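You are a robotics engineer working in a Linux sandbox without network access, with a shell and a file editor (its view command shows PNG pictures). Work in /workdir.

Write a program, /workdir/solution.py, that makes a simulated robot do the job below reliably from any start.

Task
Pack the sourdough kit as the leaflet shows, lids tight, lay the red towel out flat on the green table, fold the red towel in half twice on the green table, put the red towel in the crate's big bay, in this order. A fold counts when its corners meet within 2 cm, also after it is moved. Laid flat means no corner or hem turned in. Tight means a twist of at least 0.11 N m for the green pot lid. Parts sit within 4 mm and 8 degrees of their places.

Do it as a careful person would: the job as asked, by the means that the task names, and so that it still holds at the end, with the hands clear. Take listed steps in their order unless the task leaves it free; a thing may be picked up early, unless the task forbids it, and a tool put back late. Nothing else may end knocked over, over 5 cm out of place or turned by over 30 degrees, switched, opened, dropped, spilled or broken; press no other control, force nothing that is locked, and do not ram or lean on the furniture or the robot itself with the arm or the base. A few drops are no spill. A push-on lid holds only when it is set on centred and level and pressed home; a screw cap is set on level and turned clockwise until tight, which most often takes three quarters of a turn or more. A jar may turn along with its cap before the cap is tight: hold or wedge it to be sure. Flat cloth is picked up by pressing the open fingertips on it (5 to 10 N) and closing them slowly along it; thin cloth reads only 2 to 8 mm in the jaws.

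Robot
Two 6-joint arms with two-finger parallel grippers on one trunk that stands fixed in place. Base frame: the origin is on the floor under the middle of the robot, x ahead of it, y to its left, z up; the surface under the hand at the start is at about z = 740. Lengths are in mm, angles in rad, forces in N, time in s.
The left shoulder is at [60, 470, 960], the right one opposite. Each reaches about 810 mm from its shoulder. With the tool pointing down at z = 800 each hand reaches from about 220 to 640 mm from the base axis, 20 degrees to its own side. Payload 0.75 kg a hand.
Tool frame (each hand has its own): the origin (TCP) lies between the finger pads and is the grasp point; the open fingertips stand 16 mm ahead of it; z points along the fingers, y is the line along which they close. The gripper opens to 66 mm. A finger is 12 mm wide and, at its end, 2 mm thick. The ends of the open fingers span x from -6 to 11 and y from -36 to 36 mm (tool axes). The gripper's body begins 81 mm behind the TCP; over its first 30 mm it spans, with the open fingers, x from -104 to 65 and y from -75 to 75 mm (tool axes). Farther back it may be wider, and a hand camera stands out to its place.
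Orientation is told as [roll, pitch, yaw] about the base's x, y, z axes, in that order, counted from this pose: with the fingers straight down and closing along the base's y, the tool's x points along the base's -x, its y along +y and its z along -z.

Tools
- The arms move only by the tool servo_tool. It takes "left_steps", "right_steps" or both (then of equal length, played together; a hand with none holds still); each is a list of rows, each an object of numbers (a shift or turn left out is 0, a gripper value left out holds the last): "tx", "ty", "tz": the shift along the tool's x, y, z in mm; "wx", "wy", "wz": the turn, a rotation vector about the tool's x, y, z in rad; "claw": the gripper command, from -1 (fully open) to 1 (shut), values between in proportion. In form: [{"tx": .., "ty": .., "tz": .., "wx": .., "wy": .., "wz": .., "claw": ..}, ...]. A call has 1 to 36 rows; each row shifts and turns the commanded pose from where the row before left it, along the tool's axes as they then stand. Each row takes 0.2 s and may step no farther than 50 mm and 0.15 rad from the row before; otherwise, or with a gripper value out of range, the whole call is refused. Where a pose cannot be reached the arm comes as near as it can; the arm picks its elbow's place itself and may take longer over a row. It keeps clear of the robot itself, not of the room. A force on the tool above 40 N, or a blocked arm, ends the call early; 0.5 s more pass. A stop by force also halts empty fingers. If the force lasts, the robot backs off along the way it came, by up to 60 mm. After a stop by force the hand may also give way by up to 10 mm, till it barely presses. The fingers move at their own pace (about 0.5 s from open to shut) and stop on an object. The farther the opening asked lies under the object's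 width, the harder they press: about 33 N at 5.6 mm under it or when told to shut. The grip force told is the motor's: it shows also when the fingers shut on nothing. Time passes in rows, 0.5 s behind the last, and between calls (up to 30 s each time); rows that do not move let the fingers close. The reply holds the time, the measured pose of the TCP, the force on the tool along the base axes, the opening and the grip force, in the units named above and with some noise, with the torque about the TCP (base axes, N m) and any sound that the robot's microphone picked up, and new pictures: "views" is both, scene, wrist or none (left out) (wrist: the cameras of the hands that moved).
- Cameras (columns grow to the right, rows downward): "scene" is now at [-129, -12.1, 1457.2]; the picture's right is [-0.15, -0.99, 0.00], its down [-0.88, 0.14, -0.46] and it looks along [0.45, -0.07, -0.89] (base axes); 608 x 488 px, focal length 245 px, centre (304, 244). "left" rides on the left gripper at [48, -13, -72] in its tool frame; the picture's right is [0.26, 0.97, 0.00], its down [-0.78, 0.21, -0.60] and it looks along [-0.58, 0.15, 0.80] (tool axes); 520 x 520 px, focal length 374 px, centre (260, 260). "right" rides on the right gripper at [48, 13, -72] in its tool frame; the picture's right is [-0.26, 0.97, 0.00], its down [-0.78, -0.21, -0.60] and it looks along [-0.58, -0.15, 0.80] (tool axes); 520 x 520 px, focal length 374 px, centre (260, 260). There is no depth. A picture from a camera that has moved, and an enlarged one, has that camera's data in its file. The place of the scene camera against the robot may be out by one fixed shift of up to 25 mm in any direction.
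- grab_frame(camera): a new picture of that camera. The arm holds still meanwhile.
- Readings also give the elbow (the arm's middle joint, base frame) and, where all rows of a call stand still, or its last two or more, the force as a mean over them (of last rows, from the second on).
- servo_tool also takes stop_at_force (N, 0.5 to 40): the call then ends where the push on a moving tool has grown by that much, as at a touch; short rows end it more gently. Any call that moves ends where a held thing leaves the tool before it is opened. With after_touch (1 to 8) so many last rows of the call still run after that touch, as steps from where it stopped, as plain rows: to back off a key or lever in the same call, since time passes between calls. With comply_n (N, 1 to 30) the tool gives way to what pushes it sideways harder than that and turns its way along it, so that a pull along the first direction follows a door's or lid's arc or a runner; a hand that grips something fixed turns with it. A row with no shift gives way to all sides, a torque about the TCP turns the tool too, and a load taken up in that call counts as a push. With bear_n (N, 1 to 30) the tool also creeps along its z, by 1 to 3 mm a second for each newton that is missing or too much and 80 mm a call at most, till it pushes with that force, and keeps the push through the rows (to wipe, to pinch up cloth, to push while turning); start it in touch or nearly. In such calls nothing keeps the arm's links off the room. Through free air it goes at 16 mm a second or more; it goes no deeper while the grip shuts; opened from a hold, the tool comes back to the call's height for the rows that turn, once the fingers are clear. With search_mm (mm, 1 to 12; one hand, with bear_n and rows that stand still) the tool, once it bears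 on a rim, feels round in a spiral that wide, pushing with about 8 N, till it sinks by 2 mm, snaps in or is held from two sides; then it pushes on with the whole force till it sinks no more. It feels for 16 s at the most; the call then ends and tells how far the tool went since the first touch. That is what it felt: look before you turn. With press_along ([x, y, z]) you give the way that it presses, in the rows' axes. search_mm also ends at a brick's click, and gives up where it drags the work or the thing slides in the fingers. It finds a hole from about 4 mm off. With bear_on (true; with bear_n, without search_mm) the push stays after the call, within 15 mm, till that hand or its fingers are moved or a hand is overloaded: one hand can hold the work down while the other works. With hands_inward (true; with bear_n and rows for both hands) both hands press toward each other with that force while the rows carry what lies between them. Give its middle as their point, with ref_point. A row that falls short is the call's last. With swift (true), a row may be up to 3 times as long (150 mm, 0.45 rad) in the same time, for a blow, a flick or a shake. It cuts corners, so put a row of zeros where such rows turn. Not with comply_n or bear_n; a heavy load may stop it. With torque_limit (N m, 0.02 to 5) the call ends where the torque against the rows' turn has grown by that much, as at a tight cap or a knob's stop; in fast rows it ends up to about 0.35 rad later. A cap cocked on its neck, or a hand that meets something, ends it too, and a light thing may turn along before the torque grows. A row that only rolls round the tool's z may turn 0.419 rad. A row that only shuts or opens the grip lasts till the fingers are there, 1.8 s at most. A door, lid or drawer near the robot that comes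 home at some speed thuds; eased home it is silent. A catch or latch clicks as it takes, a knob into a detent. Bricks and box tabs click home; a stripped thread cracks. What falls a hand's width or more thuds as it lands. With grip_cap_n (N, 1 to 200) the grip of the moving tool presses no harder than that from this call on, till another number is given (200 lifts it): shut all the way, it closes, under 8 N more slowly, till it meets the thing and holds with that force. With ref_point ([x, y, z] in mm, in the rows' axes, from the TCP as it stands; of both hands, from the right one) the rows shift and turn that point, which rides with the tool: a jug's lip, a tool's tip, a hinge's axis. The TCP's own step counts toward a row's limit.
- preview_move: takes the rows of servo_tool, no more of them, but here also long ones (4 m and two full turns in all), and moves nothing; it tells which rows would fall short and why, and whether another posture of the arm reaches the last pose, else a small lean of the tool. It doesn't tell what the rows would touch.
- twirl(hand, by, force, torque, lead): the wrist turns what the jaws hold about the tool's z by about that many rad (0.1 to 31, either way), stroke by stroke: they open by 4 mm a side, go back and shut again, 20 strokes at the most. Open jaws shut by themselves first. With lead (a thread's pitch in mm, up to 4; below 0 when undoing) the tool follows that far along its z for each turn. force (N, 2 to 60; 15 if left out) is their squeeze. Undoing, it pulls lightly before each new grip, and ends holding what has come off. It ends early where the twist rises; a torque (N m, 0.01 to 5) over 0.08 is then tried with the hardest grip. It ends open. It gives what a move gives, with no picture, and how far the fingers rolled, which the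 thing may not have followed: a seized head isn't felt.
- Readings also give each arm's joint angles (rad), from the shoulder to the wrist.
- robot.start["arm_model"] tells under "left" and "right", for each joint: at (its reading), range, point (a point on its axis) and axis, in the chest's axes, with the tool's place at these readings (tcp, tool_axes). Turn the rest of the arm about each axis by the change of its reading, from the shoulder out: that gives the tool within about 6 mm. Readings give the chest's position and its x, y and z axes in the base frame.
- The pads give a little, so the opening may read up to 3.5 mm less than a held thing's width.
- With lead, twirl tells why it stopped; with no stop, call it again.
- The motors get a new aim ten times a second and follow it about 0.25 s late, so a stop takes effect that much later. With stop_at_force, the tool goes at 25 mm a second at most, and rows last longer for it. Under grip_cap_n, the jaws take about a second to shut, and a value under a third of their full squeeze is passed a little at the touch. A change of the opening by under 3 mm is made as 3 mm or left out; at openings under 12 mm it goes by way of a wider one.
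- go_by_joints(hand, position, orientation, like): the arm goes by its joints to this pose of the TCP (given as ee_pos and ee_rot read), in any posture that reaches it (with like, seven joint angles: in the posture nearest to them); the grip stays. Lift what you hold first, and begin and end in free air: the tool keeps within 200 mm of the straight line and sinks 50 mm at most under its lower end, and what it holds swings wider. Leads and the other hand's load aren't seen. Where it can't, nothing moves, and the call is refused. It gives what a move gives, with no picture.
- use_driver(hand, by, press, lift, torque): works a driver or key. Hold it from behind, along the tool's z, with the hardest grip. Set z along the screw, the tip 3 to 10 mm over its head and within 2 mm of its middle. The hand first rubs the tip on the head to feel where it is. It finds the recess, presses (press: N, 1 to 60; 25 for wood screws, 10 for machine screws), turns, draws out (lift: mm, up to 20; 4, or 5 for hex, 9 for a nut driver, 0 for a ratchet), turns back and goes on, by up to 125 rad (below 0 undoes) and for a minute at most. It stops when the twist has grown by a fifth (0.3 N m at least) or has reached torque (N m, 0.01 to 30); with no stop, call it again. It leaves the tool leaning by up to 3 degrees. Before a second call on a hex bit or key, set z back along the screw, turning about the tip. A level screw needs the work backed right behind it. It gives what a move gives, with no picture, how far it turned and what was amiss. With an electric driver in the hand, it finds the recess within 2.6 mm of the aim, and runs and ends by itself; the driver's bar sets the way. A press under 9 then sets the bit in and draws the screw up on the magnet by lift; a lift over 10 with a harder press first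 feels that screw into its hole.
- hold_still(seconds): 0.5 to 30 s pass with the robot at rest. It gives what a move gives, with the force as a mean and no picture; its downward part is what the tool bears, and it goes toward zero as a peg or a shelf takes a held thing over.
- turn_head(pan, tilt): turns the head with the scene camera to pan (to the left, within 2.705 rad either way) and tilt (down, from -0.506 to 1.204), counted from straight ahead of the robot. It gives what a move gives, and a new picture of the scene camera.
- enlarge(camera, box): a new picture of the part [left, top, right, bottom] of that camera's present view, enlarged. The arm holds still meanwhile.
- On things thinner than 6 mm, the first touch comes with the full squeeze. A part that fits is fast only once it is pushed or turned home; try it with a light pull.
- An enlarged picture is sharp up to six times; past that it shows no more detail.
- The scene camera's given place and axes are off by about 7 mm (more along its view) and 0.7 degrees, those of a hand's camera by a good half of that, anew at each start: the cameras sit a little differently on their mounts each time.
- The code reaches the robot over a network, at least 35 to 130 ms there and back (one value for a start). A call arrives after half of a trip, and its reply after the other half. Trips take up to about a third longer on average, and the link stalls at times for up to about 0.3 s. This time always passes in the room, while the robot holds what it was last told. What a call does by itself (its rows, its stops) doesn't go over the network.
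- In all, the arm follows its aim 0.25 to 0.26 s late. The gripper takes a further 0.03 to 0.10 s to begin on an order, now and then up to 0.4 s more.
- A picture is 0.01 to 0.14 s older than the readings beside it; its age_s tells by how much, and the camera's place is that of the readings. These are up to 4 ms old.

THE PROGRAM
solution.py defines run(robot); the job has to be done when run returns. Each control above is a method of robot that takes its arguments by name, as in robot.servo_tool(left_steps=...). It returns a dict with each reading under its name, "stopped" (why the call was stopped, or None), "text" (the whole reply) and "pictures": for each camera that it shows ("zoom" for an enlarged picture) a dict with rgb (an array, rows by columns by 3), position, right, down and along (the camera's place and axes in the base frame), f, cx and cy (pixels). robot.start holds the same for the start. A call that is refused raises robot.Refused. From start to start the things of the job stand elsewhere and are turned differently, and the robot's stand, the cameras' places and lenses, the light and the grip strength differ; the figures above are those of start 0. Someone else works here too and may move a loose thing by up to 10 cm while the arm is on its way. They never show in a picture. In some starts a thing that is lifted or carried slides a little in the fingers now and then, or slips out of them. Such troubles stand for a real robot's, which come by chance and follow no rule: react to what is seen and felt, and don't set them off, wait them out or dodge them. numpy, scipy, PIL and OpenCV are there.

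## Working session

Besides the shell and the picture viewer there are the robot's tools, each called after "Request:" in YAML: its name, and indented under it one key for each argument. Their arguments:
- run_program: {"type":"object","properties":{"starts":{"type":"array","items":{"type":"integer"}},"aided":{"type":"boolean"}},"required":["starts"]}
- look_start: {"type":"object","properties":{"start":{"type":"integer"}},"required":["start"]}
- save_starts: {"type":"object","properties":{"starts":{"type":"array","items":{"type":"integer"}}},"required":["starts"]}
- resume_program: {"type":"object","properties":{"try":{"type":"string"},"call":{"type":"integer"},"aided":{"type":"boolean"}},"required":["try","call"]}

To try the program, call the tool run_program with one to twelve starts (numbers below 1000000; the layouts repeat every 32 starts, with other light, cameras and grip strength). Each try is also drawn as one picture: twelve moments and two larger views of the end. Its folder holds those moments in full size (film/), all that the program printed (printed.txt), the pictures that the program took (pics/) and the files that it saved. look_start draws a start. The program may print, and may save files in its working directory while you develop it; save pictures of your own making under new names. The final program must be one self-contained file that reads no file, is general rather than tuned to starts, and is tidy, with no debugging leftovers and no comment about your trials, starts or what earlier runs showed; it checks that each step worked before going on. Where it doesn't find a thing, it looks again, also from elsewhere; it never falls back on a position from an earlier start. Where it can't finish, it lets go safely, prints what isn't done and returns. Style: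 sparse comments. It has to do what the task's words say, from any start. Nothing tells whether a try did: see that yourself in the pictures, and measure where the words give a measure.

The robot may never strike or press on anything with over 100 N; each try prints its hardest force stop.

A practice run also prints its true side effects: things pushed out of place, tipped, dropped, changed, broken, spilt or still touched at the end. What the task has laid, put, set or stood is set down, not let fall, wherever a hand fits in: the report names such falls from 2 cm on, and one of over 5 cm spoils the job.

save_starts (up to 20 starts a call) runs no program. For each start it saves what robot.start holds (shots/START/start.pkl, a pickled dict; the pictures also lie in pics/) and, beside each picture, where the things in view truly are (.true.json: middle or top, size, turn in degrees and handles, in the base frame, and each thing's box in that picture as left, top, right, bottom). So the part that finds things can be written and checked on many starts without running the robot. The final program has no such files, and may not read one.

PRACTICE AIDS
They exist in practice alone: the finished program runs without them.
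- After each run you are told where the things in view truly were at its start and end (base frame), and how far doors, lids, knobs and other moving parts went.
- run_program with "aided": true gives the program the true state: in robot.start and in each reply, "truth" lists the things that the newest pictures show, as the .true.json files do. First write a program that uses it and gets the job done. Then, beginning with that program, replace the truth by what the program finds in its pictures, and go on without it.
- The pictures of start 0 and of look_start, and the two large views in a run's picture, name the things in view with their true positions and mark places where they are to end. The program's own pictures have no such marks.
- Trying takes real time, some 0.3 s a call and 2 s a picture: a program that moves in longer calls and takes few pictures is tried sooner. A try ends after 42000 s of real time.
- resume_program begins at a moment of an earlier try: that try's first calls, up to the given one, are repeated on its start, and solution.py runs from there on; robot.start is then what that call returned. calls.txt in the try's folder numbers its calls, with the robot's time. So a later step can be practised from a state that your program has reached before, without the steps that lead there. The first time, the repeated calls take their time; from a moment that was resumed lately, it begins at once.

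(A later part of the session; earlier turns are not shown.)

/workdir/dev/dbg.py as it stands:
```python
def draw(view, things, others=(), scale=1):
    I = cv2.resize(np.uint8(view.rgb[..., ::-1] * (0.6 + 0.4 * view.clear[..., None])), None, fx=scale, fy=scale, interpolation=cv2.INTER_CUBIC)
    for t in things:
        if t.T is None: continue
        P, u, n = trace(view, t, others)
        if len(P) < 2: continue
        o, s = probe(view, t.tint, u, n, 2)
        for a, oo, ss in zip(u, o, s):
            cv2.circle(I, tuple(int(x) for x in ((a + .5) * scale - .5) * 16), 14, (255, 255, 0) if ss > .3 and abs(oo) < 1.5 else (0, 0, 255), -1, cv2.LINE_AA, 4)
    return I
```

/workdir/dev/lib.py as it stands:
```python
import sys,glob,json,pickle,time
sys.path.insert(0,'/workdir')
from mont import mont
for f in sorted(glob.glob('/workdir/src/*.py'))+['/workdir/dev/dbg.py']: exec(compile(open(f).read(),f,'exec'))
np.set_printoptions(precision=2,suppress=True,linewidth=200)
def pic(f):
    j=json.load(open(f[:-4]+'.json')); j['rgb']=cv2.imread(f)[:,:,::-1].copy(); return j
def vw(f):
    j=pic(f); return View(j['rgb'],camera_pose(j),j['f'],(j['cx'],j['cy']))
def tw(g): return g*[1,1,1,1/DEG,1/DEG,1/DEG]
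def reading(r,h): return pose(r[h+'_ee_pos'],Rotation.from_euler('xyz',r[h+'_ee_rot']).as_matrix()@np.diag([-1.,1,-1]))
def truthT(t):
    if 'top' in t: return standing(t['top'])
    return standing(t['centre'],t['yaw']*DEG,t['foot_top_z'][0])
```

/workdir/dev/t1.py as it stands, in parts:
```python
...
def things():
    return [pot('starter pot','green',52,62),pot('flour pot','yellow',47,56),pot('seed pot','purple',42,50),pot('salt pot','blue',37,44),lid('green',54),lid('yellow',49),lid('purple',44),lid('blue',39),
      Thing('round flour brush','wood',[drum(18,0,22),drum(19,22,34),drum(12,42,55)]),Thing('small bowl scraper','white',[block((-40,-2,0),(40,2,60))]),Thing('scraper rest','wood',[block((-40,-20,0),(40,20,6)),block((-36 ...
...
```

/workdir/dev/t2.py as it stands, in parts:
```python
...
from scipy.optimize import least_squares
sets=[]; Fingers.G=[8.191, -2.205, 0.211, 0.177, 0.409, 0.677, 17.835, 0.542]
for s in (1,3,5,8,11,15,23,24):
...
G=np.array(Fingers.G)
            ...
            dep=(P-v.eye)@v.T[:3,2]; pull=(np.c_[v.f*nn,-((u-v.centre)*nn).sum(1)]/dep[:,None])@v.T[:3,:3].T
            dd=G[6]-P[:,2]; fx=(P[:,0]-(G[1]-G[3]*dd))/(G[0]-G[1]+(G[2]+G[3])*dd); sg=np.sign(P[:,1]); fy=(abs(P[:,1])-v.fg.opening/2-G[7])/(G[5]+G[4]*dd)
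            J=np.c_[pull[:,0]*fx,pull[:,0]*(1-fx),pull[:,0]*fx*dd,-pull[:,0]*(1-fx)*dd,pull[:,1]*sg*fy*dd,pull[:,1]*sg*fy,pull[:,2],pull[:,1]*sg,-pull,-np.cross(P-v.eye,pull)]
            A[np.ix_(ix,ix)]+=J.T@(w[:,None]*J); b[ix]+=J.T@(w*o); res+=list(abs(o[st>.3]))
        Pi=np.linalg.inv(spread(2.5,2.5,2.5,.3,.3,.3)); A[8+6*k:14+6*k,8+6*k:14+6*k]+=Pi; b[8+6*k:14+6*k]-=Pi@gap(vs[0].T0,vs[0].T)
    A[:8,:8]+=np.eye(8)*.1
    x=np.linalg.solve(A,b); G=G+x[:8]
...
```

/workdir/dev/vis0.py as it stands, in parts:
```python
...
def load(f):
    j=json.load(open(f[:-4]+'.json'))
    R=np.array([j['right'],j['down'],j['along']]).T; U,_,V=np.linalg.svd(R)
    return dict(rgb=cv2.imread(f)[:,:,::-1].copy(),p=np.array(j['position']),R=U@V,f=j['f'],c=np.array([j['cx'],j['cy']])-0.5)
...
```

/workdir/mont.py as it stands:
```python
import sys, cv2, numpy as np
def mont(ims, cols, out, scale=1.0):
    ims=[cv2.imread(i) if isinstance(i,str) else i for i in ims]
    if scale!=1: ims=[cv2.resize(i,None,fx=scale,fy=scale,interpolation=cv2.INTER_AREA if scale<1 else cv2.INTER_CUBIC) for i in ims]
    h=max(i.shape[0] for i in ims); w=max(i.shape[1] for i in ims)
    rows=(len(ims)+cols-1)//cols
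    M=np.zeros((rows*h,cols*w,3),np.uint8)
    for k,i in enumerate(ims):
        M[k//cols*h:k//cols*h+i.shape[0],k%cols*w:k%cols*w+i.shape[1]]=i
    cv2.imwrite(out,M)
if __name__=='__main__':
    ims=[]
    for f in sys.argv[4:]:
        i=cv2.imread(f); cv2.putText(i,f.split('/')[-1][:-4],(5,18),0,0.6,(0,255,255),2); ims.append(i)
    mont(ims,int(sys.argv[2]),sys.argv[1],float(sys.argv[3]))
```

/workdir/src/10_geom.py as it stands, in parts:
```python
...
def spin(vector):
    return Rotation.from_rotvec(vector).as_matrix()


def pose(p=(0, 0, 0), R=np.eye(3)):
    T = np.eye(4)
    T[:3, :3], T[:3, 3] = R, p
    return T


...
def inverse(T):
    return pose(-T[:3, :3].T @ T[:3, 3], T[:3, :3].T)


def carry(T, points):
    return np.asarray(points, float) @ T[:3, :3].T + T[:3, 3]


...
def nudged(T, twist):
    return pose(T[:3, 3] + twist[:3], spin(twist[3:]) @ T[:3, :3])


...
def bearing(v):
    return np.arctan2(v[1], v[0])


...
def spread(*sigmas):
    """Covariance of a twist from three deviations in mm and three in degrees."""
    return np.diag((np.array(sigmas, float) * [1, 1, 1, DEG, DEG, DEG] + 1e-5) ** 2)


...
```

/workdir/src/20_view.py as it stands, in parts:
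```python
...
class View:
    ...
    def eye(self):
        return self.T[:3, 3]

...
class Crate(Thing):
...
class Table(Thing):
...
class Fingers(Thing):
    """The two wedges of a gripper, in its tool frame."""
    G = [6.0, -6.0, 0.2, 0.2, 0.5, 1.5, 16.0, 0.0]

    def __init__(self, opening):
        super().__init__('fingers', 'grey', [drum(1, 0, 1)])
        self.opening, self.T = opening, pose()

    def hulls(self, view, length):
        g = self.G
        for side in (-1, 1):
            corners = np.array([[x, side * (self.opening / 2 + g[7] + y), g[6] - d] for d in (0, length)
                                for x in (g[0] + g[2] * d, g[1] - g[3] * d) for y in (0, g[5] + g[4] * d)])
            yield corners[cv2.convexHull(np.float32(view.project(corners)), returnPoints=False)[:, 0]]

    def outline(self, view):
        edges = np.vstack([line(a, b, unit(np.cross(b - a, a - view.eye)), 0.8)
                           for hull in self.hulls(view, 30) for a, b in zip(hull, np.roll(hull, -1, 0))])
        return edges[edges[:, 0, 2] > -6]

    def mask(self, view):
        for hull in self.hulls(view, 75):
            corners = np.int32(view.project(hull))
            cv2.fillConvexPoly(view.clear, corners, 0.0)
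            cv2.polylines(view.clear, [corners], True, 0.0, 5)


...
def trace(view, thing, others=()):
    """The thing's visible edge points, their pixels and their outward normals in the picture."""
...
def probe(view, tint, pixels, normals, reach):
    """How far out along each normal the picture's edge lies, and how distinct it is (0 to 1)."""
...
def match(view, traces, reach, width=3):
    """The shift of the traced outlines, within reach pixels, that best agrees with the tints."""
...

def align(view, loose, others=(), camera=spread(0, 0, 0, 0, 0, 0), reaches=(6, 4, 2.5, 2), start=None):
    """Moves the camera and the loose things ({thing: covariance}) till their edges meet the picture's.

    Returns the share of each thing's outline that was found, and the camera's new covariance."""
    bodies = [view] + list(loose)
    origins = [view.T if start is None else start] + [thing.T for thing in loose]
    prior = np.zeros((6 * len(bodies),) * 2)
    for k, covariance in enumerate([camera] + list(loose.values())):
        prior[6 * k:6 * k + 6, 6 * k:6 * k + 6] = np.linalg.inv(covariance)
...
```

View /workdir/v/a.png

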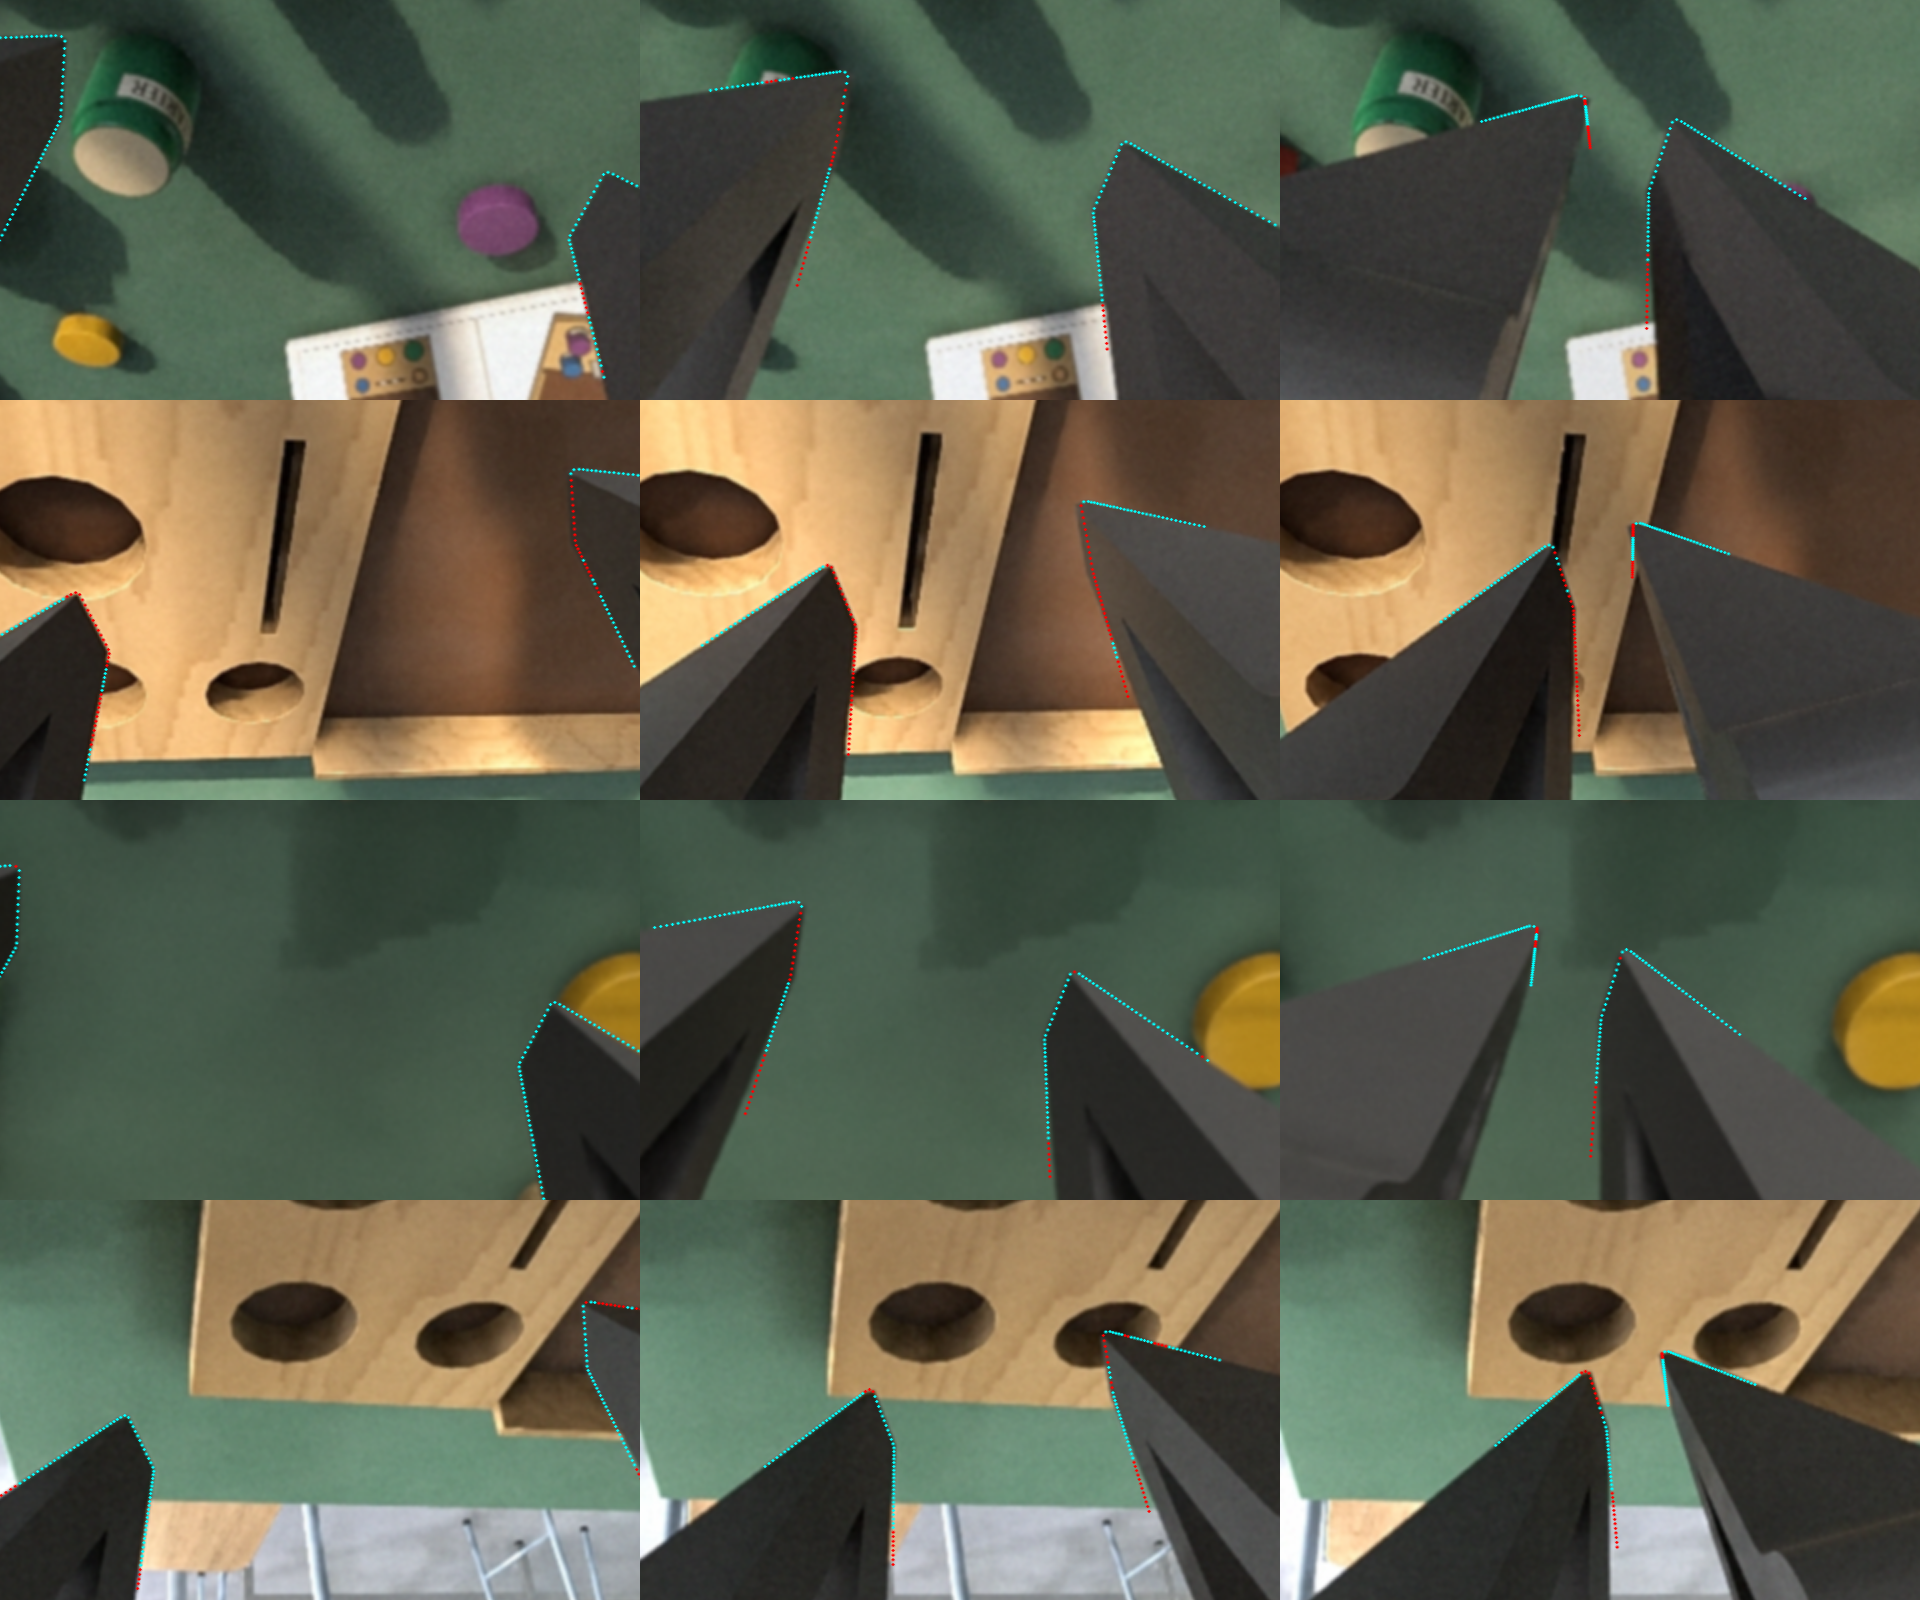

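```bash
cd /workdir && python3 - <<'E'
s=open('src/20_view.py').read()
s=s.replace("for y in (0, g[5] + g[4] * d)]","for y in (g[8] * d, g[5] + g[4] * d)]")
open('src/20_view.py','w').write(s)
s=open('dev/t2.py').read()
s=s.replace("17.835, 0.542]","17.835, 0.3,0.04]").replace("8+6*","9+6*").replace("14+6*","15+6*").replace("0:8,","0:9,").replace("A[:8,:8]+=np.eye(8)","A[:9,:9]+=np.eye(9)").replace("x[:8]","x[:9]")
s=s.replace("-G[7])/(G[5]+G[4]*dd)","-G[7]-G[8]*dd)/(G[5]+G[4]*dd-G[8]*dd)").replace("pull[:,1]*sg,-pull","pull[:,1]*sg,pull[:,1]*sg*(1-fy)*dd,-pull").replace("spread(2.5,2.5,2.5,.3,.3,.3)","spread(3.5,3,3.5,.3,.3,.3)")
open('dev/t2.py','w').write(s)
E
cd dev && python3 t2.py
```

```text
[8.471, -1.473, 0.21, 0.316, 0.422, 1.885, 15.508, 0.058, 0.085] 2.6593596935272217
[8.616, -1.321, 0.203, 0.351, 0.431, 1.848, 15.357, 0.008, 0.095] 0.3190249055624008
[8.686, -1.265, 0.201, 0.355, 0.436, 1.806, 15.243, -0.02, 0.097] 0.14848752319812775
[8.703, -1.251, 0.201, 0.355, 0.435, 1.8, 15.193, -0.021, 0.097] 0.13286082446575165
[8.724, -1.24, 0.2, 0.355, 0.437, 1.785, 15.162, -0.028, 0.097] 0.1281156837940216
[8.729, -1.235, 0.2, 0.355, 0.437, 1.784, 15.151, -0.03, 0.097] 0.12369262427091599
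[8.75, -1.224, 0.198, 0.355, 0.44, 1.751, 15.132, -0.035, 0.096] 0.11946424469351768
[8.764, -1.218, 0.198, 0.354, 0.442, 1.725, 15.122, -0.037, 0.096] 0.11586037278175354
[8.777, -1.21, 0.197, 0.353, 0.444, 1.696, 15.106, -0.037, 0.095] 0.11405730247497559
[8.782, -1.209, 0.196, 0.353, 0.445, 1.687, 15.1, -0.038, 0.095] 0.11175776273012161
[[-1.    0.9  -4.24  0.29  0.11 -0.21]
 [ 0.06  1.14 -4.56  0.14  0.18  0.17]
 [-5.13 -0.63  4.94 -0.11 -0.14  0.21]
 [ 2.05 -1.52 -1.22 -0.32 -0.21  0.2 ]
 [-0.95  3.82  5.26 -0.02  0.23 -0.71]
 [ 9.54 -4.18 -7.46 -0.46  0.24  0.21]
 [-0.48 -5.03 -8.32 -0.11  0.19 -0.17]
 [-2.29 -0.05 -1.56  0.32 -0.11 -0.05]
 [ 5.91 -1.09 -4.55  0.2   0.11 -0.63]
 [-1.3  -4.45  2.15  0.21  0.17 -0.33]
 [ 1.48  0.8  -2.94  0.08 -0.18 -0.13]
 [ 3.3   1.48 -2.22 -0.17  0.06 -0.35]
 [ 1.19 -1.54 -2.85  0.18 -0.02 -0.47]
 [ 2.95  0.94  0.78  0.29 -0.04  0.17]
 [-1.22 -0.91  2.79  0.28 -0.29 -0.12]
 [ 6.95  3.19 -7.5  -0.18 -0.33 -0.07]]
[-0.28 -1.06  0.06  0.07  0.01 -0.14] [ 0.28 -0.22 -0.06  0.03 -0.    0.03] [4.06 2.87 3.92 0.16 0.15 0.25]
[ 48.53 -12.59 -72.81 -31.15 -23.97  72.44] [0.16 0.15 0.15 0.07 0.07 0.07] [ 48.39  12.99 -73.08 -25.69 -33.36 100.79]
```

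```bash
cd /workdir && python3 - <<'E'
s=open('src/20_view.py').read()
s=s.replace('''    G = [6.0, -6.0, 0.2, 0.2, 0.5, 1.5, 16.0, 0.0]
''','').replace('''        g = self.G
''','').replace('''np.array([[x, side * (self.opening / 2 + g[7] + y), g[6] - d] for d in (0, length)
                                for x in (g[0] + g[2] * d, g[1] - g[3] * d) for y in (g[8] * d, g[5] + g[4] * d)])''','''np.array([[x, side * (self.opening / 2 + y), 15.7 - d] for d in (0, length)
                                for x in (8.4 + .196 * d, -1.6 - .353 * d) for y in (.095 * d, 1.65 + .445 * d)])''')
s=s.replace('''def align(''','''def aim(view, things, others, reach, rolls=(0,)):
    """Turns the camera so that the outlines of the things roughly cover them."""
    start, options = view.T, []
    for roll in rolls:
        view.T = start @ pose(R=spin(roll * DEG * Z))
        score, shift = match(view, [(thing.tint, trace(view, thing, others)) for thing in things], reach, 4)
        options.append((score, view.T @ pose(R=spin(np.array([shift[1], -shift[0], 0]) * 0.85 / view.f))))
    view.T = max(options, key=lambda option: option[0])[1]


def align(''')
open('src/20_view.py','w').write(s)
E
cat > dev/t3.py <<'E'
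from t1 import *
OUT={}; ims=[]; ST=[]
for s in map(int,sys.argv[1:]):
    d=f'/workdir/runs/006_start{s}'; L=pickle.load(open(d+'/log.pkl','rb')); TR={t['name']:t for t in L[1][2]['truth']}
    L=[l for l in L if l[1].get('views')=='wrist']
    TH=things(); c=Crate(); c.name='sourdough kit crate'; tb=Table(); tb.name='green table'
    for h in('left','right'):
        F=sorted(glob.glob(f'{d}/pics/*{h}.png'))[1:]; mount=None; MC=spread(4,3,4,.3,.3,.3); last=np.zeros(6); OUT[s,h]=[]
        for i,(f,l) in enumerate(zip(F,L)):
            if i in(1,2,3): continue
            r=l[2]; v=vw(f); T=reading(r,h); fg=Fingers(r[h+'_grip_width'])
            if mount is None:
                v.T=m0=inverse(T)@v.T; sc,sh=match(v,[('grey',trace(v,fg))],40); v.T=v.T@pose([*(-sh*95/v.f),0]); q,_=align(v,{fg:spread(0,0,0,0,0,0)},(),MC,(14,10,6,4,2),m0); mount=v.T; MC=spread(1,1,1,.3,.3,.3)
            v.T=mount; q,MC=align(v,{fg:spread(0,0,0,0,0,0)},(),MC,(3,2)); mount=v.T; fg.mask(v)
            for t in TH+[c,tb]: t.T=truthT(TR[t.name])
            v.T=T0=nudged(T,last)@mount
            aim(v,TH+[c],TH,64,range(-9,10,3)); aim(v,TH+[c],TH,16,range(-2,3))
            fo,C=align(v,{t:spread(.3,.3,0,0,0,.3*(t is not tb)) for t in TH+[c,tb]},TH,spread(10,10,10,4,4,4),(14,10,8,6,4,3,2,2),T0)
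            e=gap(T,v.T@inverse(mount)); good=max(fo.values())>.6
            if good: last=e; OUT[s,h].append((T,v.T,C,mount))
            print(s,h,i,tw(e),np.array(list(fo.values())).round(1),tw(np.sqrt(np.diag(C))).round(1))
            if i in (4,8,12): ims.append(draw(v,TH+[c,tb],TH,1.2)[:400])
            for t in TH+[tb]:
                if fo[t]>.3 and good:
                    P,u,n=trace(v,t,TH); o,st=probe(v,t.tint,u,n,4); k=st>.3; Q=carry(inverse(t.T),P)
                    ST.append((t.name,np.c_[Q,o*((P-v.eye)@v.T[:3,2])/v.f][k]))
pickle.dump((OUT,ST),open(f'cal_{sys.argv[1]}.pkl','wb')); mont(ims[:12],3,'/workdir/v/a.png')
E
cd dev && (python3 t3.py 11 15 23 24 > /tmp/o2 & time python3 t3.py 1 3 5 8 > /tmp/o1; wait); head -64 /tmp/o1 | awk 'NR%2'
```

```text
1 left 0 [ 0.52  1.22 -0.19  0.04  1.54  0.84] [0.5 0.  0.7 0.5 0.  0.9 0.7 0.  0.8 0.8 0.8 0.  0. ] [0.8 0.5 0.5 0.1 0.2 0.1]
1 left 5 [ 1.7   0.64  1.04 -0.05  2.06  0.81] [0.5 0.  0.3 0.4 0.  0.7 0.6 0.7 0.  0.9 0.9 0.  0.3] [0.4 0.6 0.4 0.1 0.1 0.1]
1 left 7 [ 1.85 -0.68  1.08 -0.82  1.86  0.55] [0.5 0.  0.  0.  0.  0.8 0.7 0.8 0.4 0.8 0.6 0.  0.2] [0.4 0.7 0.4 0.1 0.1 0.1]
1 left 9 [ 1.47 -0.23 -0.42 -0.43  1.93  0.8 ] [0.8 0.  0.3 0.5 0.7 0.  0.7 0.  0.  0.8 0.8 0.8 0.5] [0.2 0.2 0.3 0.  0.  0. ]
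1 left 11 [ 1.    0.73  0.1  -0.1   1.58  0.95] [0.5 0.  0.  0.  0.  0.9 0.7 0.5 0.8 0.9 0.9 0.  0. ] [0.6 0.5 0.4 0.1 0.1 0.1]
1 left 13 [ 3.41 -2.77  2.95 -1.64  0.88 -0.01] [0.5 0.  0.4 0.  0.6 0.7 0.6 0.8 0.9 0.8 0.7 0.8 0.6] [0.7 0.5 0.5 0.1 0.1 0.1]
1 left 15 [ 0.08  5.74  0.57 -0.57  1.13  1.06] [0.  0.6 0.  0.  0.  0.8 0.7 0.8 0.5 0.8 0.9 0.  0.4] [0.6 0.5 0.5 0.1 0.1 0.1]
1 left 17 [ 1.46  3.97 -0.69  0.7   0.75  1.33] [0.5 0.5 0.4 0.6 0.8 0.8 0.8 0.6 0.8 0.8 0.8 0.  0.2] [0.6 0.5 0.6 0.1 0.1 0.1]
1 right 0 [ 0.6  -0.32  3.38  2.63  2.88 -3.63] [0.5 0.  0.5 0.3 0.  0.  0.7 0.6 0.6 0.7 0.5 1.  0.4] [0.6 0.4 0.3 0.  0.1 0. ]
1 right 5 [ 0.47  2.91  4.31  2.47  3.05 -3.33] [0.4 0.4 0.6 0.2 0.8 0.4 0.7 0.6 0.6 0.7 0.4 1.  0.3] [0.7 0.5 0.5 0.  0.1 0. ]
1 right 7 [ 5.48  3.29  5.09  3.65  2.21 -2.95] [0.5 0.1 0.5 0.2 0.  0.  0.7 0.6 0.5 0.7 0.4 1.  0.4] [0.6 0.4 0.4 0.  0.1 0.1]
1 right 9 [-0.14 -0.27  0.78  1.93  3.13 -4.16] [0.5 0.5 0.5 0.2 0.8 0.2 0.7 0.6 0.6 0.7 0.4 1.  0.3] [0.6 0.4 0.2 0.  0.1 0. ]
1 right 11 [ 8.07  4.92  7.06  3.85  1.71 -3.17] [0.4 0.  0.4 0.3 0.  0.3 0.4 0.5 0.5 0.7 0.4 0.9 0.4] [0.6 0.4 0.5 0.  0.1 0.1]
1 right 13 [ 2.96  2.33  4.19  2.92  2.96 -3.67] [0.5 0.5 0.4 0.2 0.8 0.  0.6 0.5 0.6 0.7 0.6 0.9 0.2] [0.6 0.4 0.3 0.  0.1 0. ]
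1 right 15 [ 0.24  0.17  1.63  2.24  3.1  -4.14] [0.5 0.5 0.4 0.2 0.8 0.4 0.7 0.6 0.6 0.7 0.5 1.  0.2] [0.6 0.4 0.3 0.  0.1 0. ]
1 right 17 [ 4.87  2.84  5.27  3.33  2.79 -3.24] [0.5 0.5 0.4 0.2 0.8 0.1 0.5 0.6 0.6 0.7 0.4 1.  0.3] [0.5 0.4 0.3 0.  0.1 0. ]
3 left 0 [ 2.67  2.24 -0.65  0.39  0.68 -0.26] [0.4 0.4 0.6 0.  0.9 0.8 0.8 0.  0.  0.  0.  0.7 0.6] [0.6 0.5 0.5 0.1 0.1 0.1]
3 left 5 [ 1.8   1.62 -0.6   0.83 -0.19 -0.22] [0.8 0.5 0.5 0.7 0.  0.  0.8 0.  0.7 0.6 0.5 0.  0. ] [0.4 0.6 0.4 0.1 0.1 0.1]
3 left 7 [ 1.98  0.28 -1.82  0.17  0.99 -0.59] [0.3 0.6 0.5 0.  0.8 0.7 0.8 0.7 0.7 0.3 0.4 0.6 0.5] [0.6 0.6 0.4 0.1 0.1 0.1]
3 left 9 [-0.44  0.75 -0.92  0.86  0.29  0.02] [0.4 0.4 0.  0.  0.8 0.  0.8 0.  0.  0.3 0.5 0.9 0.3] [0.6 0.2 0.4 0.  0.1 0. ]
3 left 11 [ 3.56  5.27  1.24 -0.35  0.52 -0.1 ] [0.5 0.5 0.5 0.6 0.5 0.  0.8 0.  0.4 0.  0.8 0.  0.3] [0.7 0.9 0.5 0.1 0.1 0.1]
3 left 13 [ 1.89 -0.45 -1.68  0.61  1.04 -0.58] [0.4 0.4 0.7 0.  0.6 0.8 0.8 0.7 0.  0.  0.  0.8 0.6] [0.4 0.3 0.4 0.  0.1 0. ]
3 left 15 [ 2.47  0.54 -0.29  0.86  0.33  0.05] [0.5 0.5 0.  0.  0.8 0.8 0.8 0.  0.  0.  0.  0.  0.5] [0.6 0.8 0.9 0.1 0.1 0.1]
3 left 17 [ 2.42  1.03 -0.27  0.83  0.65 -0.21] [0.4 0.7 0.  0.  0.8 0.8 0.6 0.  0.  0.  0.  0.8 0.6] [0.4 0.3 0.5 0.  0.1 0. ]
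3 right 0 [ 2.14 -3.98  1.37  2.25 -0.81 -1.97] [0.  0.  0.  0.  0.  0.  0.  0.  0.  0.  0.  0.9 0.8] [0.4 0.6 0.2 0.1 0.1 0.1]
3 right 5 [ 5.45 -2.84  0.3   2.34 -0.15 -1.44] [0.  0.  0.  0.  0.  0.  0.  0.  0.  0.  0.  0.9 0.5] [0.6 0.7 0.4 0.1 0.1 0.1]
3 right 7 [-3.72  0.1  10.2   4.6   0.29 -3.29] [0.  0.  0.  0.  0.  0.  0.  0.  0.  0.  0.  0.7 0.7] [1.  1.2 1.3 0.2 0.1 0.2]
3 right 9 [-1.89  0.79 -0.87  2.11 -0.87 -2.67] [0.  0.  0.  0.  0.  0.  0.  0.  0.  0.  0.  0.9 0. ] [0.7 0.9 0.6 0.1 0.1 0.3]
3 right 11 [ 1.2  -2.97  1.19  2.57 -0.8  -1.59] [0.  0.  0.  0.  0.  0.  0.  0.  0.  0.  0.  1.  0.5] [0.5 0.7 0.5 0.1 0.1 0.1]
3 right 13 [-6.08 -7.6   8.66  4.97 -0.61 -2.05] [0.  0.  0.  0.  0.  0.  0.  0.  0.  0.  0.  0.7 0.9] [0.8 1.3 1.  0.2 0.1 0.1]
3 right 15 [-2.8  -0.32 -3.02  1.91 -0.94 -2.45] [0.  0.  0.  0.  0.  0.  0.  0.  0.  0.  0.  0.9 0.1] [0.7 0.6 0.4 0.1 0.1 0.3]
3 right 17 [-1.23  0.2  -1.24  1.94 -0.72 -2.02] [0. 0. 0. 0. 0. 0. 0. 0. 0. 0. 0. 1. 0.] [1.1 0.5 0.3 0.1 0.1 0.3]Traceback (most recent call last):
  File "/workdir/dev/t3.py", line 15, in <module>
    for t in TH+[c,tb]: t.T=truthT(TR[t.name])
                                   ~~^^^^^^^^
KeyError: 'scraper rest'
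Traceback (most recent call last):
  File "/workdir/dev/t3.py", line 15, in <module>
    for t in TH+[c,tb]: t.T=truthT(TR[t.name])
                                   ~~^^^^^^^^
KeyError: 'scraper rest'

real	1m2.288s
user	1m51.620s
sys	0m0.578s
```

View /workdir/v/a.png

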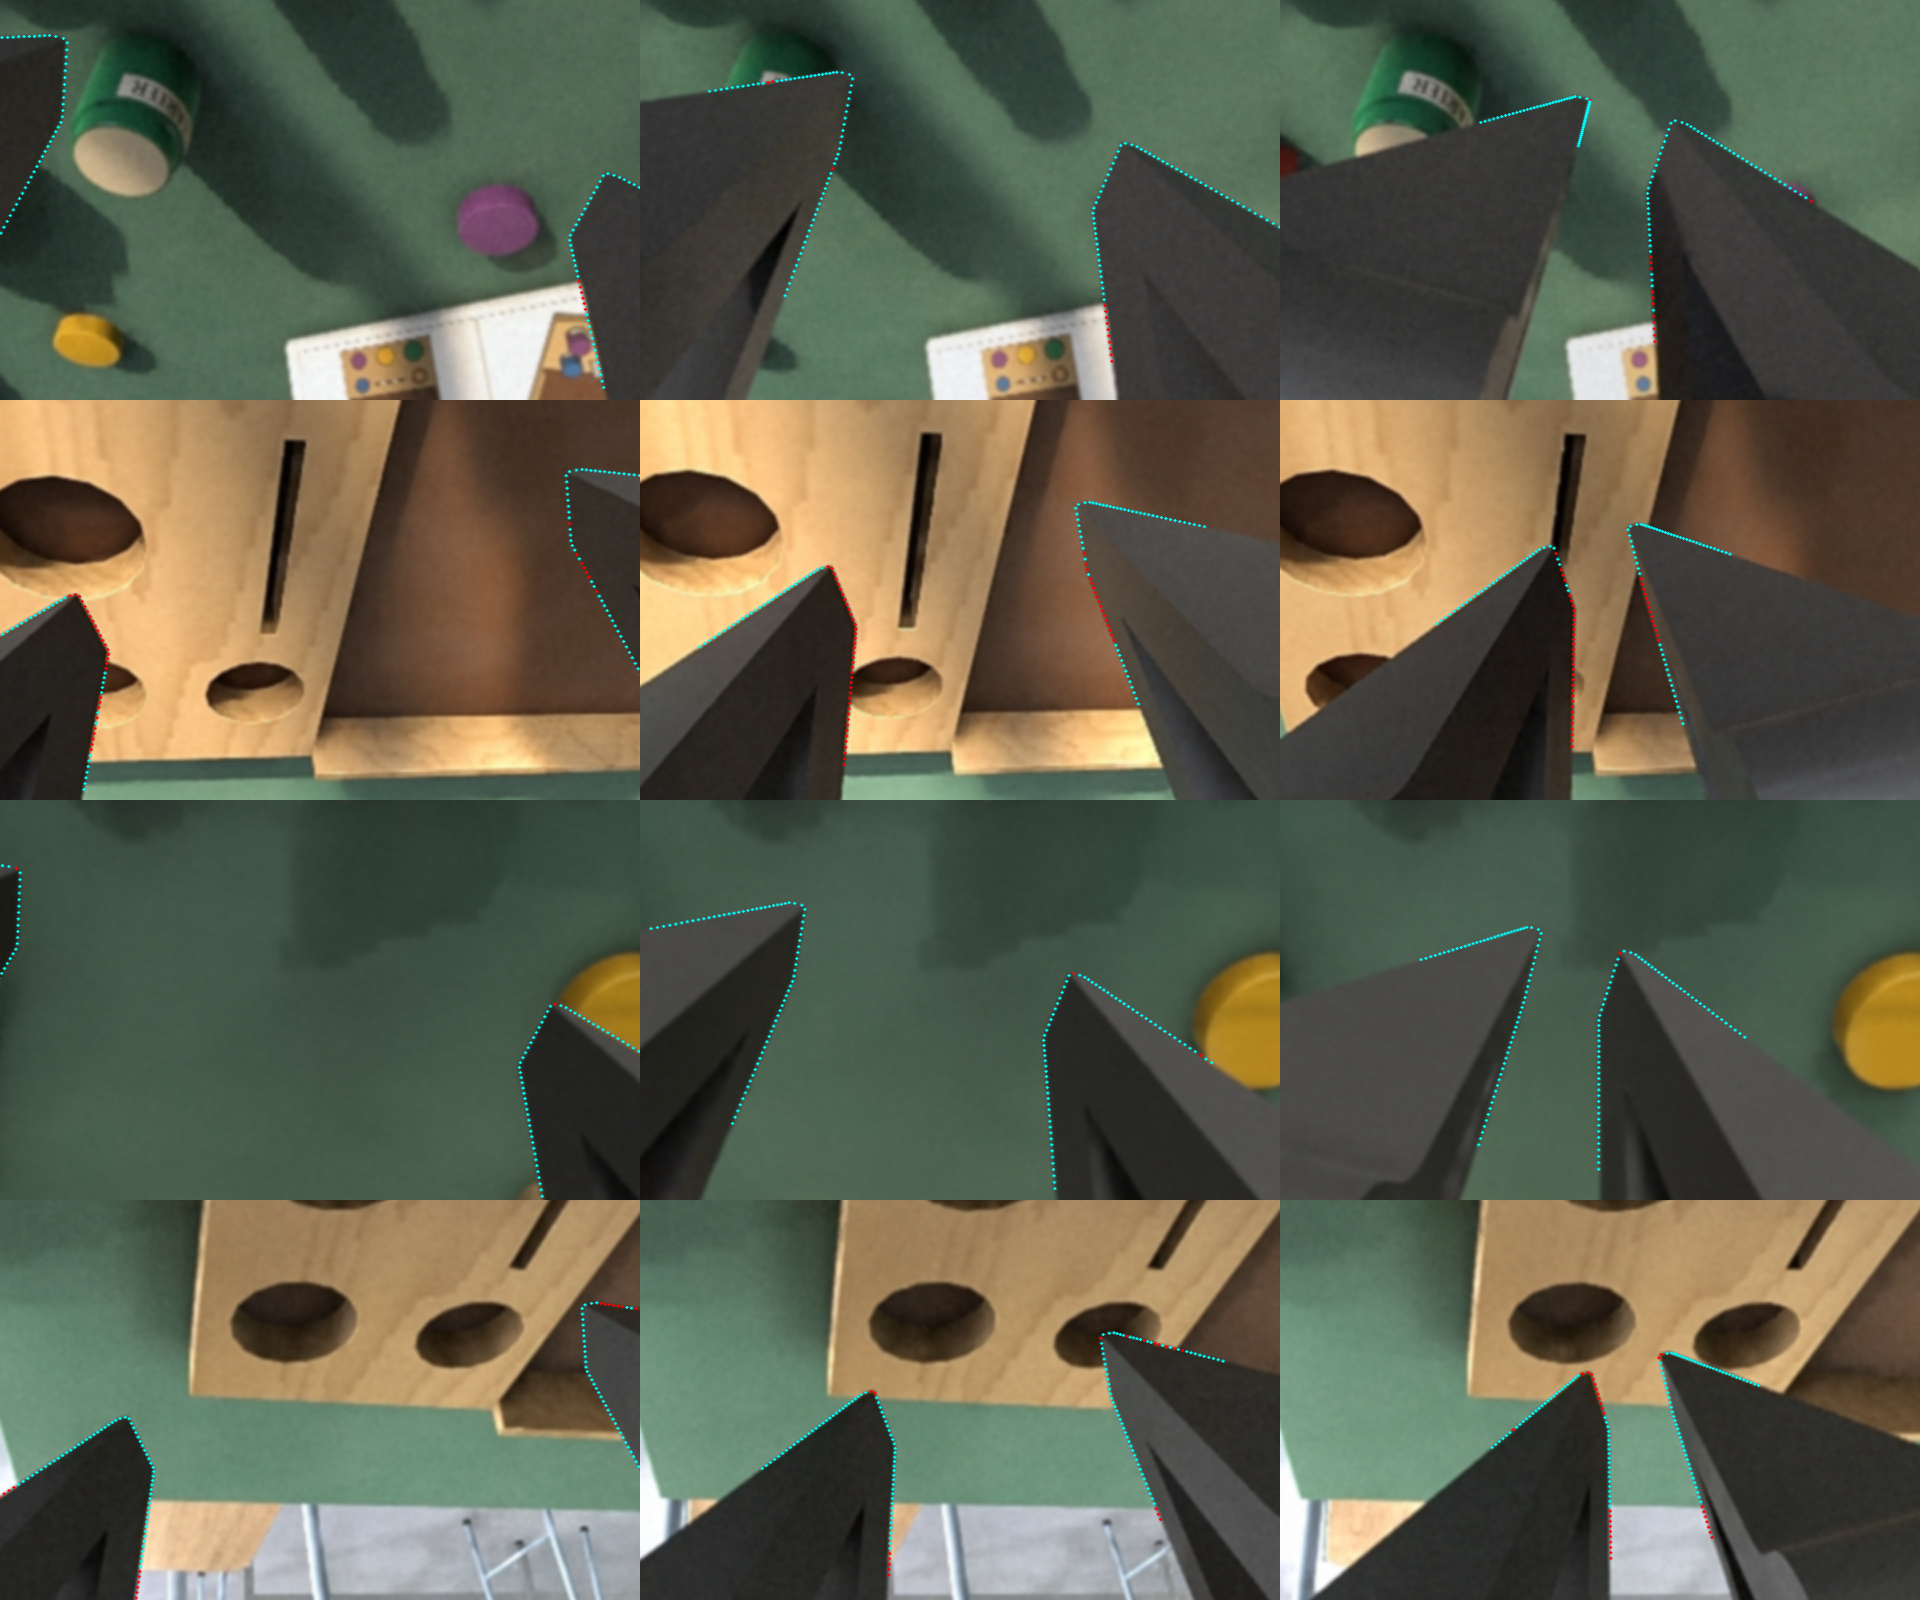

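```bash
cd /workdir/dev && sed -i "s/^    L=\[l for l in L if/    sc=TR['small bowl scraper']; TR['scraper rest']=dict(sc,foot_top_z=[740,758])\n&/" t3.py && export OMP_NUM_THREADS=1 OPENBLAS_NUM_THREADS=1 && (python3 t3.py 11 15 23 24 > /tmp/o2 & python3 t3.py 1 3 5 8 > /tmp/o1; wait)
cat > ../src/30_kin.py <<'E'
# ---------------------------------------------------------------- arm geometry

UPPER = np.array([59.4, 0, 300.0])
LINKS = (0 * Z, UPPER, 300 * Z, 0 * Z, 199.7 * Z, 0 * Z)
AXES = (Z, Y, Y, Z, Y, Z)
REACH = 597.0


def forward(shoulder, q):
    """The tool pose and its Jacobian."""
    p, R, joints = shoulder, np.eye(3), []
    for axis, link, angle in zip(AXES, LINKS, q):
        joints.append((p, R @ axis))
        R = R @ spin(axis * angle)
        p = p + R @ link
    return pose(p, R), np.array([np.r_[np.cross(axis, p - at), axis] for at, axis in joints]).T


def wrist(T):
    return carry(T, -LINKS[4])


def backward(shoulder, T):
    w = wrist(T) - shoulder
    a, b = norm(UPPER), norm(LINKS[2])
    d = min(norm(w), a + b - 0.01)
    rise = np.arccos((a * a + d * d - b * b) / (2 * a * d))
    bend = np.arccos((d * d - a * a - b * b) / (2 * a * b))
    crook = np.arctan2(UPPER[0], UPPER[2])
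    q = [bearing(w), np.arctan2(norm(w[:2]), w[2]) - rise - crook, bend + crook]
    R = (spin(q[0] * Z) @ spin((q[1] + q[2]) * Y)).T @ T[:3, :3]
    return np.array(q + [bearing(R[:, 2]), np.arccos(np.clip(R[2, 2], -1, 1)), np.arctan2(R[2, 1], -R[2, 0])])


def weight_moments(q):
    """Roughly what each joint bears of the arm's weight, in N m."""
    T, J = forward(0 * Z, q)
    hand = J[2] + np.cross(J[3:].T, -110 * T[:3, 2])[:, 2]
    upper, fore = (spin(q[1] * Y) @ UPPER)[0], 300 * np.sin(q[1] + q[2])
    return (-7 * hand + [0, 12 * upper + 4 * fore, 4 * fore, 0, 0, 0]) / 1000
E
cat > t4.py <<'E'
from lib import *
from scipy.optimize import least_squares
OUT={};ST=[]
for f in('cal_1.pkl','cal_11.pkl'):
    a,b=pickle.load(open(f,'rb')); OUT.update(a); ST+=b
if len(sys.argv)>1:
  for n in sorted(set(n for n,_ in ST)):
    A=np.vstack([a for m,a in ST if m==n]); r=np.hypot(A[:,0],A[:,1])
    if 'table' in n: key=np.c_[np.sign(A[:,0])*(abs(A[:,0])>339.9),np.sign(A[:,1])*(abs(A[:,1])>589.9)]
    elif 'scraper' in n: key=np.c_[abs(A[:,0])>39.9,np.where(abs(A[:,2]-A[:,2].round())<1e-6,A[:,2].round(),-1)]
    else: key=np.c_[r.round(1),np.where(abs(A[:,2]*2-(A[:,2]*2).round())<1e-6,A[:,2].round(1),-1)]
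    print(n,[(*k.tolist(),round(float(np.median(A[(key==k).all(1),3])),2)) for k in np.unique(key,axis=0) if (key==k).all(1).sum()>150])
SH={'left':np.array([60,470,960.]),'right':np.array([60,-470,960.])}
def model(h,q,g,x):
    T=forward(0*Z,q+x[:6]*DEG+x[6:12]*DEG*g+x[24:30]*DEG*(q-Q0))[0]
    return pose(SH[h]+x[12:15],spin(x[15:18]*DEG))@T@pose(x[18:21],spin(x[21:24]*DEG))
Q0=np.array([0,.3,1.5,0,1.2,0])
for name,sig in (('off',[3]*6+[1e-3]*6+[1e-3]*6+[.7]*3+[.3]*3+[1e-3]*6),('off+flex',[3]*6+[1]*6+[1e-3]*6+[.7]*3+[.3]*3+[1e-3]*6),('all',[3]*6+[1]*6+[2]*3+[.3]*3+[.7]*3+[.3]*3+[.5]*6)):
  sig=np.array(sig); XS=[];RS=[]
  for (s,h),obs in OUT.items():
    qs=[backward(SH[h],o[0]) for o in obs]; gs=[weight_moments(q) for q in qs]
    def res(x): return np.array([tw(gap(model(h,q,g,x),o[1]@inverse(o[3]))) for q,g,o in zip(qs,gs,obs)])
    o=least_squares(lambda x:np.r_[(res(x*sig)/[.7,.7,.7,.2,.2,.2]).ravel(),x],np.zeros(30),loss='soft_l1',max_nfev=6)
    x=o.x*sig; XS.append(x); RS.append(res(x))
    if name=='off+flex': print(s,h,len(obs),x[:12],1.48*np.median(abs(res(x)),0))
  print(name,1.48*np.median(abs(np.vstack(RS)),0),np.vstack(RS).std(0)); print(np.mean(XS,0),np.std(XS,0),sep='\n')
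E
python3 t4.py 1
```

```text
blue pot lid [(19.5, -1.0, -0.14), (19.5, 0.0, -0.08), (19.5, 14.5, -0.16)]
flour pot [(19.0, 56.0, -0.0), (23.5, -1.0, 0.11), (23.5, 0.0, -0.42), (23.5, 43.0, -0.28)]
green pot lid [(27.0, -1.0, -0.1), (27.0, 0.0, -0.19), (27.0, 14.5, -0.21)]
green table [(-1.0, -0.0, 5.53), (-0.0, -1.0, 0.38), (-0.0, 1.0, 0.3), (1.0, -0.0, 1.01)]
purple pot lid [(22.0, -1.0, -0.33), (22.0, 0.0, -0.03), (22.0, 14.5, -0.45)]
round flour brush [(12.0, -1.0, 0.4), (12.0, 55.0, -0.67), (18.0, -1.0, 0.32), (18.0, 0.0, 0.02), (19.0, 22.0, -0.14), (19.0, 34.0, -1.49)]
salt pot [(14.0, 44.0, 0.04), (18.5, -1.0, -0.36), (18.5, 0.0, -0.68), (18.5, 31.0, -0.48)]
scraper rest [(0.0, -0.0, -0.1), (0.0, 6.0, -0.08), (1.0, 0.0, -0.53), (1.0, 3.0, -0.56), (1.0, 6.0, -0.21)]
seed pot [(16.5, 50.0, 0.29), (18.5, 50.0, -0.73), (21.0, -1.0, -0.2), (21.0, 0.0, -0.48), (21.0, 37.0, -0.72)]
small bowl scraper [(0.0, 60.0, -0.0), (1.0, -1.0, -0.06)]
starter pot [(21.5, 62.0, 0.0), (26.0, -1.0, -0.29), (26.0, 0.0, -0.47), (26.0, 49.0, -0.48)]
yellow pot lid [(24.5, -1.0, -0.07), (24.5, 0.0, -0.01), (24.5, 14.5, -0.14)]
off [1.12 1.38 0.93 0.19 0.24 0.3 ] [1.93 2.8  1.93 0.51 0.36 0.39]
[-0.2   0.32 -0.38  0.4   0.53 -0.51  0.    0.    0.   -0.   -0.    0.    0.   -0.    0.   -0.    0.   -0.   -0.25 -0.23 -0.07 -0.06  0.07 -0.    0.    0.   -0.    0.    0.   -0.  ]
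[0.97 0.81 1.08 2.05 1.71 2.07 0.   0.   0.   0.   0.   0.   0.   0.   0.   0.   0.   0.   0.34 0.6  0.29 0.24 0.11 0.02 0.   0.   0.   0.   0.   0.  ]
1 left 16 [ 0.35  1.46 -0.92 -0.73  2.04 -0.17  0.   -0.08 -0.2  -0.16  0.01 -0.  ] [0.71 1.28 0.54 0.07 0.16 0.08]
1 right 16 [-1.46  1.1  -0.82  2.66  2.03  2.05 -0.   -0.1  -0.07 -0.71 -0.09  0.  ] [1.4  2.07 1.71 0.08 0.44 0.14]
3 left 16 [ 0.    1.8  -0.57  0.41  1.37 -0.01 -0.   -0.14 -0.22 -0.04  0.01  0.  ] [0.76 1.2  0.65 0.11 0.28 0.1 ]
3 right 16 [-0.72 -0.8   1.06  1.69  0.11  1.41 -0.    0.17 -0.47  0.83  0.11  0.  ] [0.64 1.3  1.49 0.32 0.24 1.09]
5 left 16 [-1.47  0.23 -0.1   3.59 -0.06  1.3  -0.    0.   -0.05  0.07 -0.01 -0.  ] [0.69 0.64 0.33 0.17 0.16 0.43]
5 right 16 [ 0.31  0.13 -0.04 -1.55  0.26 -6.19 -0.    0.   -0.01 -0.71  0.12  0.  ] [1.51 1.77 0.69 0.36 0.28 0.75]
8 left 16 [ 0.7  -1.84  1.04 -2.16 -2.81 -1.9   0.    0.1   0.27  0.04 -0.01 -0.  ] [0.94 2.09 1.51 0.24 0.44 0.3 ]
8 right 16 [-1.01  0.25 -0.33  2.34  1.37  1.08  0.    0.04 -0.12 -0.06  0.01  0.  ] [2.07 0.78 1.53 0.23 0.65 0.89]
11 left 16 [ 0.82 -0.1  -0.32 -1.7  -0.53  2.15 -0.    0.01  0.16  0.25 -0.11 -0.  ] [0.56 0.81 0.63 0.18 0.25 0.11]
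11 right 16 [-0.83  0.27 -0.52  1.9   1.57 -1.21  0.    0.05 -0.18 -0.04  0.02  0.  ] [1.1  1.62 1.58 0.23 0.18 1.07]
15 left 16 [ 0.49  0.27  0.1  -0.73 -0.01 -1.96  0.   -0.03 -0.02 -0.07 -0.02  0.  ] [0.87 0.79 0.39 0.11 0.15 0.03]
15 right 16 [-0.86 -1.34  0.41  1.94 -1.04  0.87  0.    0.11  0.09  0.3  -0.07  0.  ] [1.45 1.09 0.68 0.26 0.41 0.31]
23 left 16 [ 0.88  0.58  0.05 -1.75  0.36 -0.32  0.   -0.06 -0.1  -0.01 -0.05  0.  ] [1.18 0.9  0.57 0.1  0.27 0.24]
23 right 16 [-2.11  2.68 -1.37  3.61  3.8  -2.73  0.   -0.14 -0.34 -0.09  0.01 -0.  ] [1.88 5.   2.3  0.68 0.72 0.53]
24 left 16 [ 1.23  2.25 -1.36 -2.65  3.05 -0.14 -0.   -0.15 -0.21 -0.42 -0.   -0.  ] [1.96 2.47 0.93 0.39 0.56 0.43]
24 right 16 [ 0.36 -2.05  1.7  -0.54 -2.58 -1.75  0.    0.15 -0.01  0.21 -0.01  0.  ] [1.11 1.57 1.12 0.23 0.41 0.15]
off+flex [1.05 1.26 0.85 0.2  0.33 0.29] [1.89 2.88 1.58 0.51 0.41 0.43]
[-0.21  0.3  -0.12  0.4   0.56 -0.47  0.   -0.   -0.09 -0.04 -0.01  0.   -0.   -0.    0.    0.    0.   -0.   -0.16 -0.15 -0.02 -0.08  0.06 -0.    0.   -0.    0.    0.   -0.   -0.  ]
[0.97 1.32 0.83 2.06 1.76 2.07 0.   0.1  0.18 0.36 0.06 0.   0.   0.   0.   0.   0.   0.   0.26 0.43 0.1  0.22 0.13 0.02 0.   0.   0.   0.   0.   0.  ]
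all [0.98 1.02 0.79 0.2  0.26 0.3 ] [1.82 2.31 1.58 0.49 0.37 0.4 ]
[-0.12  0.26 -0.15  0.34  0.56 -0.45 -0.   -0.01 -0.07 -0.1  -0.01 -0.    0.37 -0.35  0.06  0.05  0.02 -0.   -0.14 -0.13  0.01 -0.06  0.05 -0.   -0.07 -0.01  0.01  0.05 -0.01 -0.02]
[0.85 0.99 0.58 1.97 1.57 1.9  0.   0.1  0.12 0.21 0.04 0.   1.05 0.77 0.16 0.14 0.05 0.01 0.22 0.31 0.05 0.16 0.09 0.02 0.22 0.05 0.1  0.1  0.03 0.18]
```

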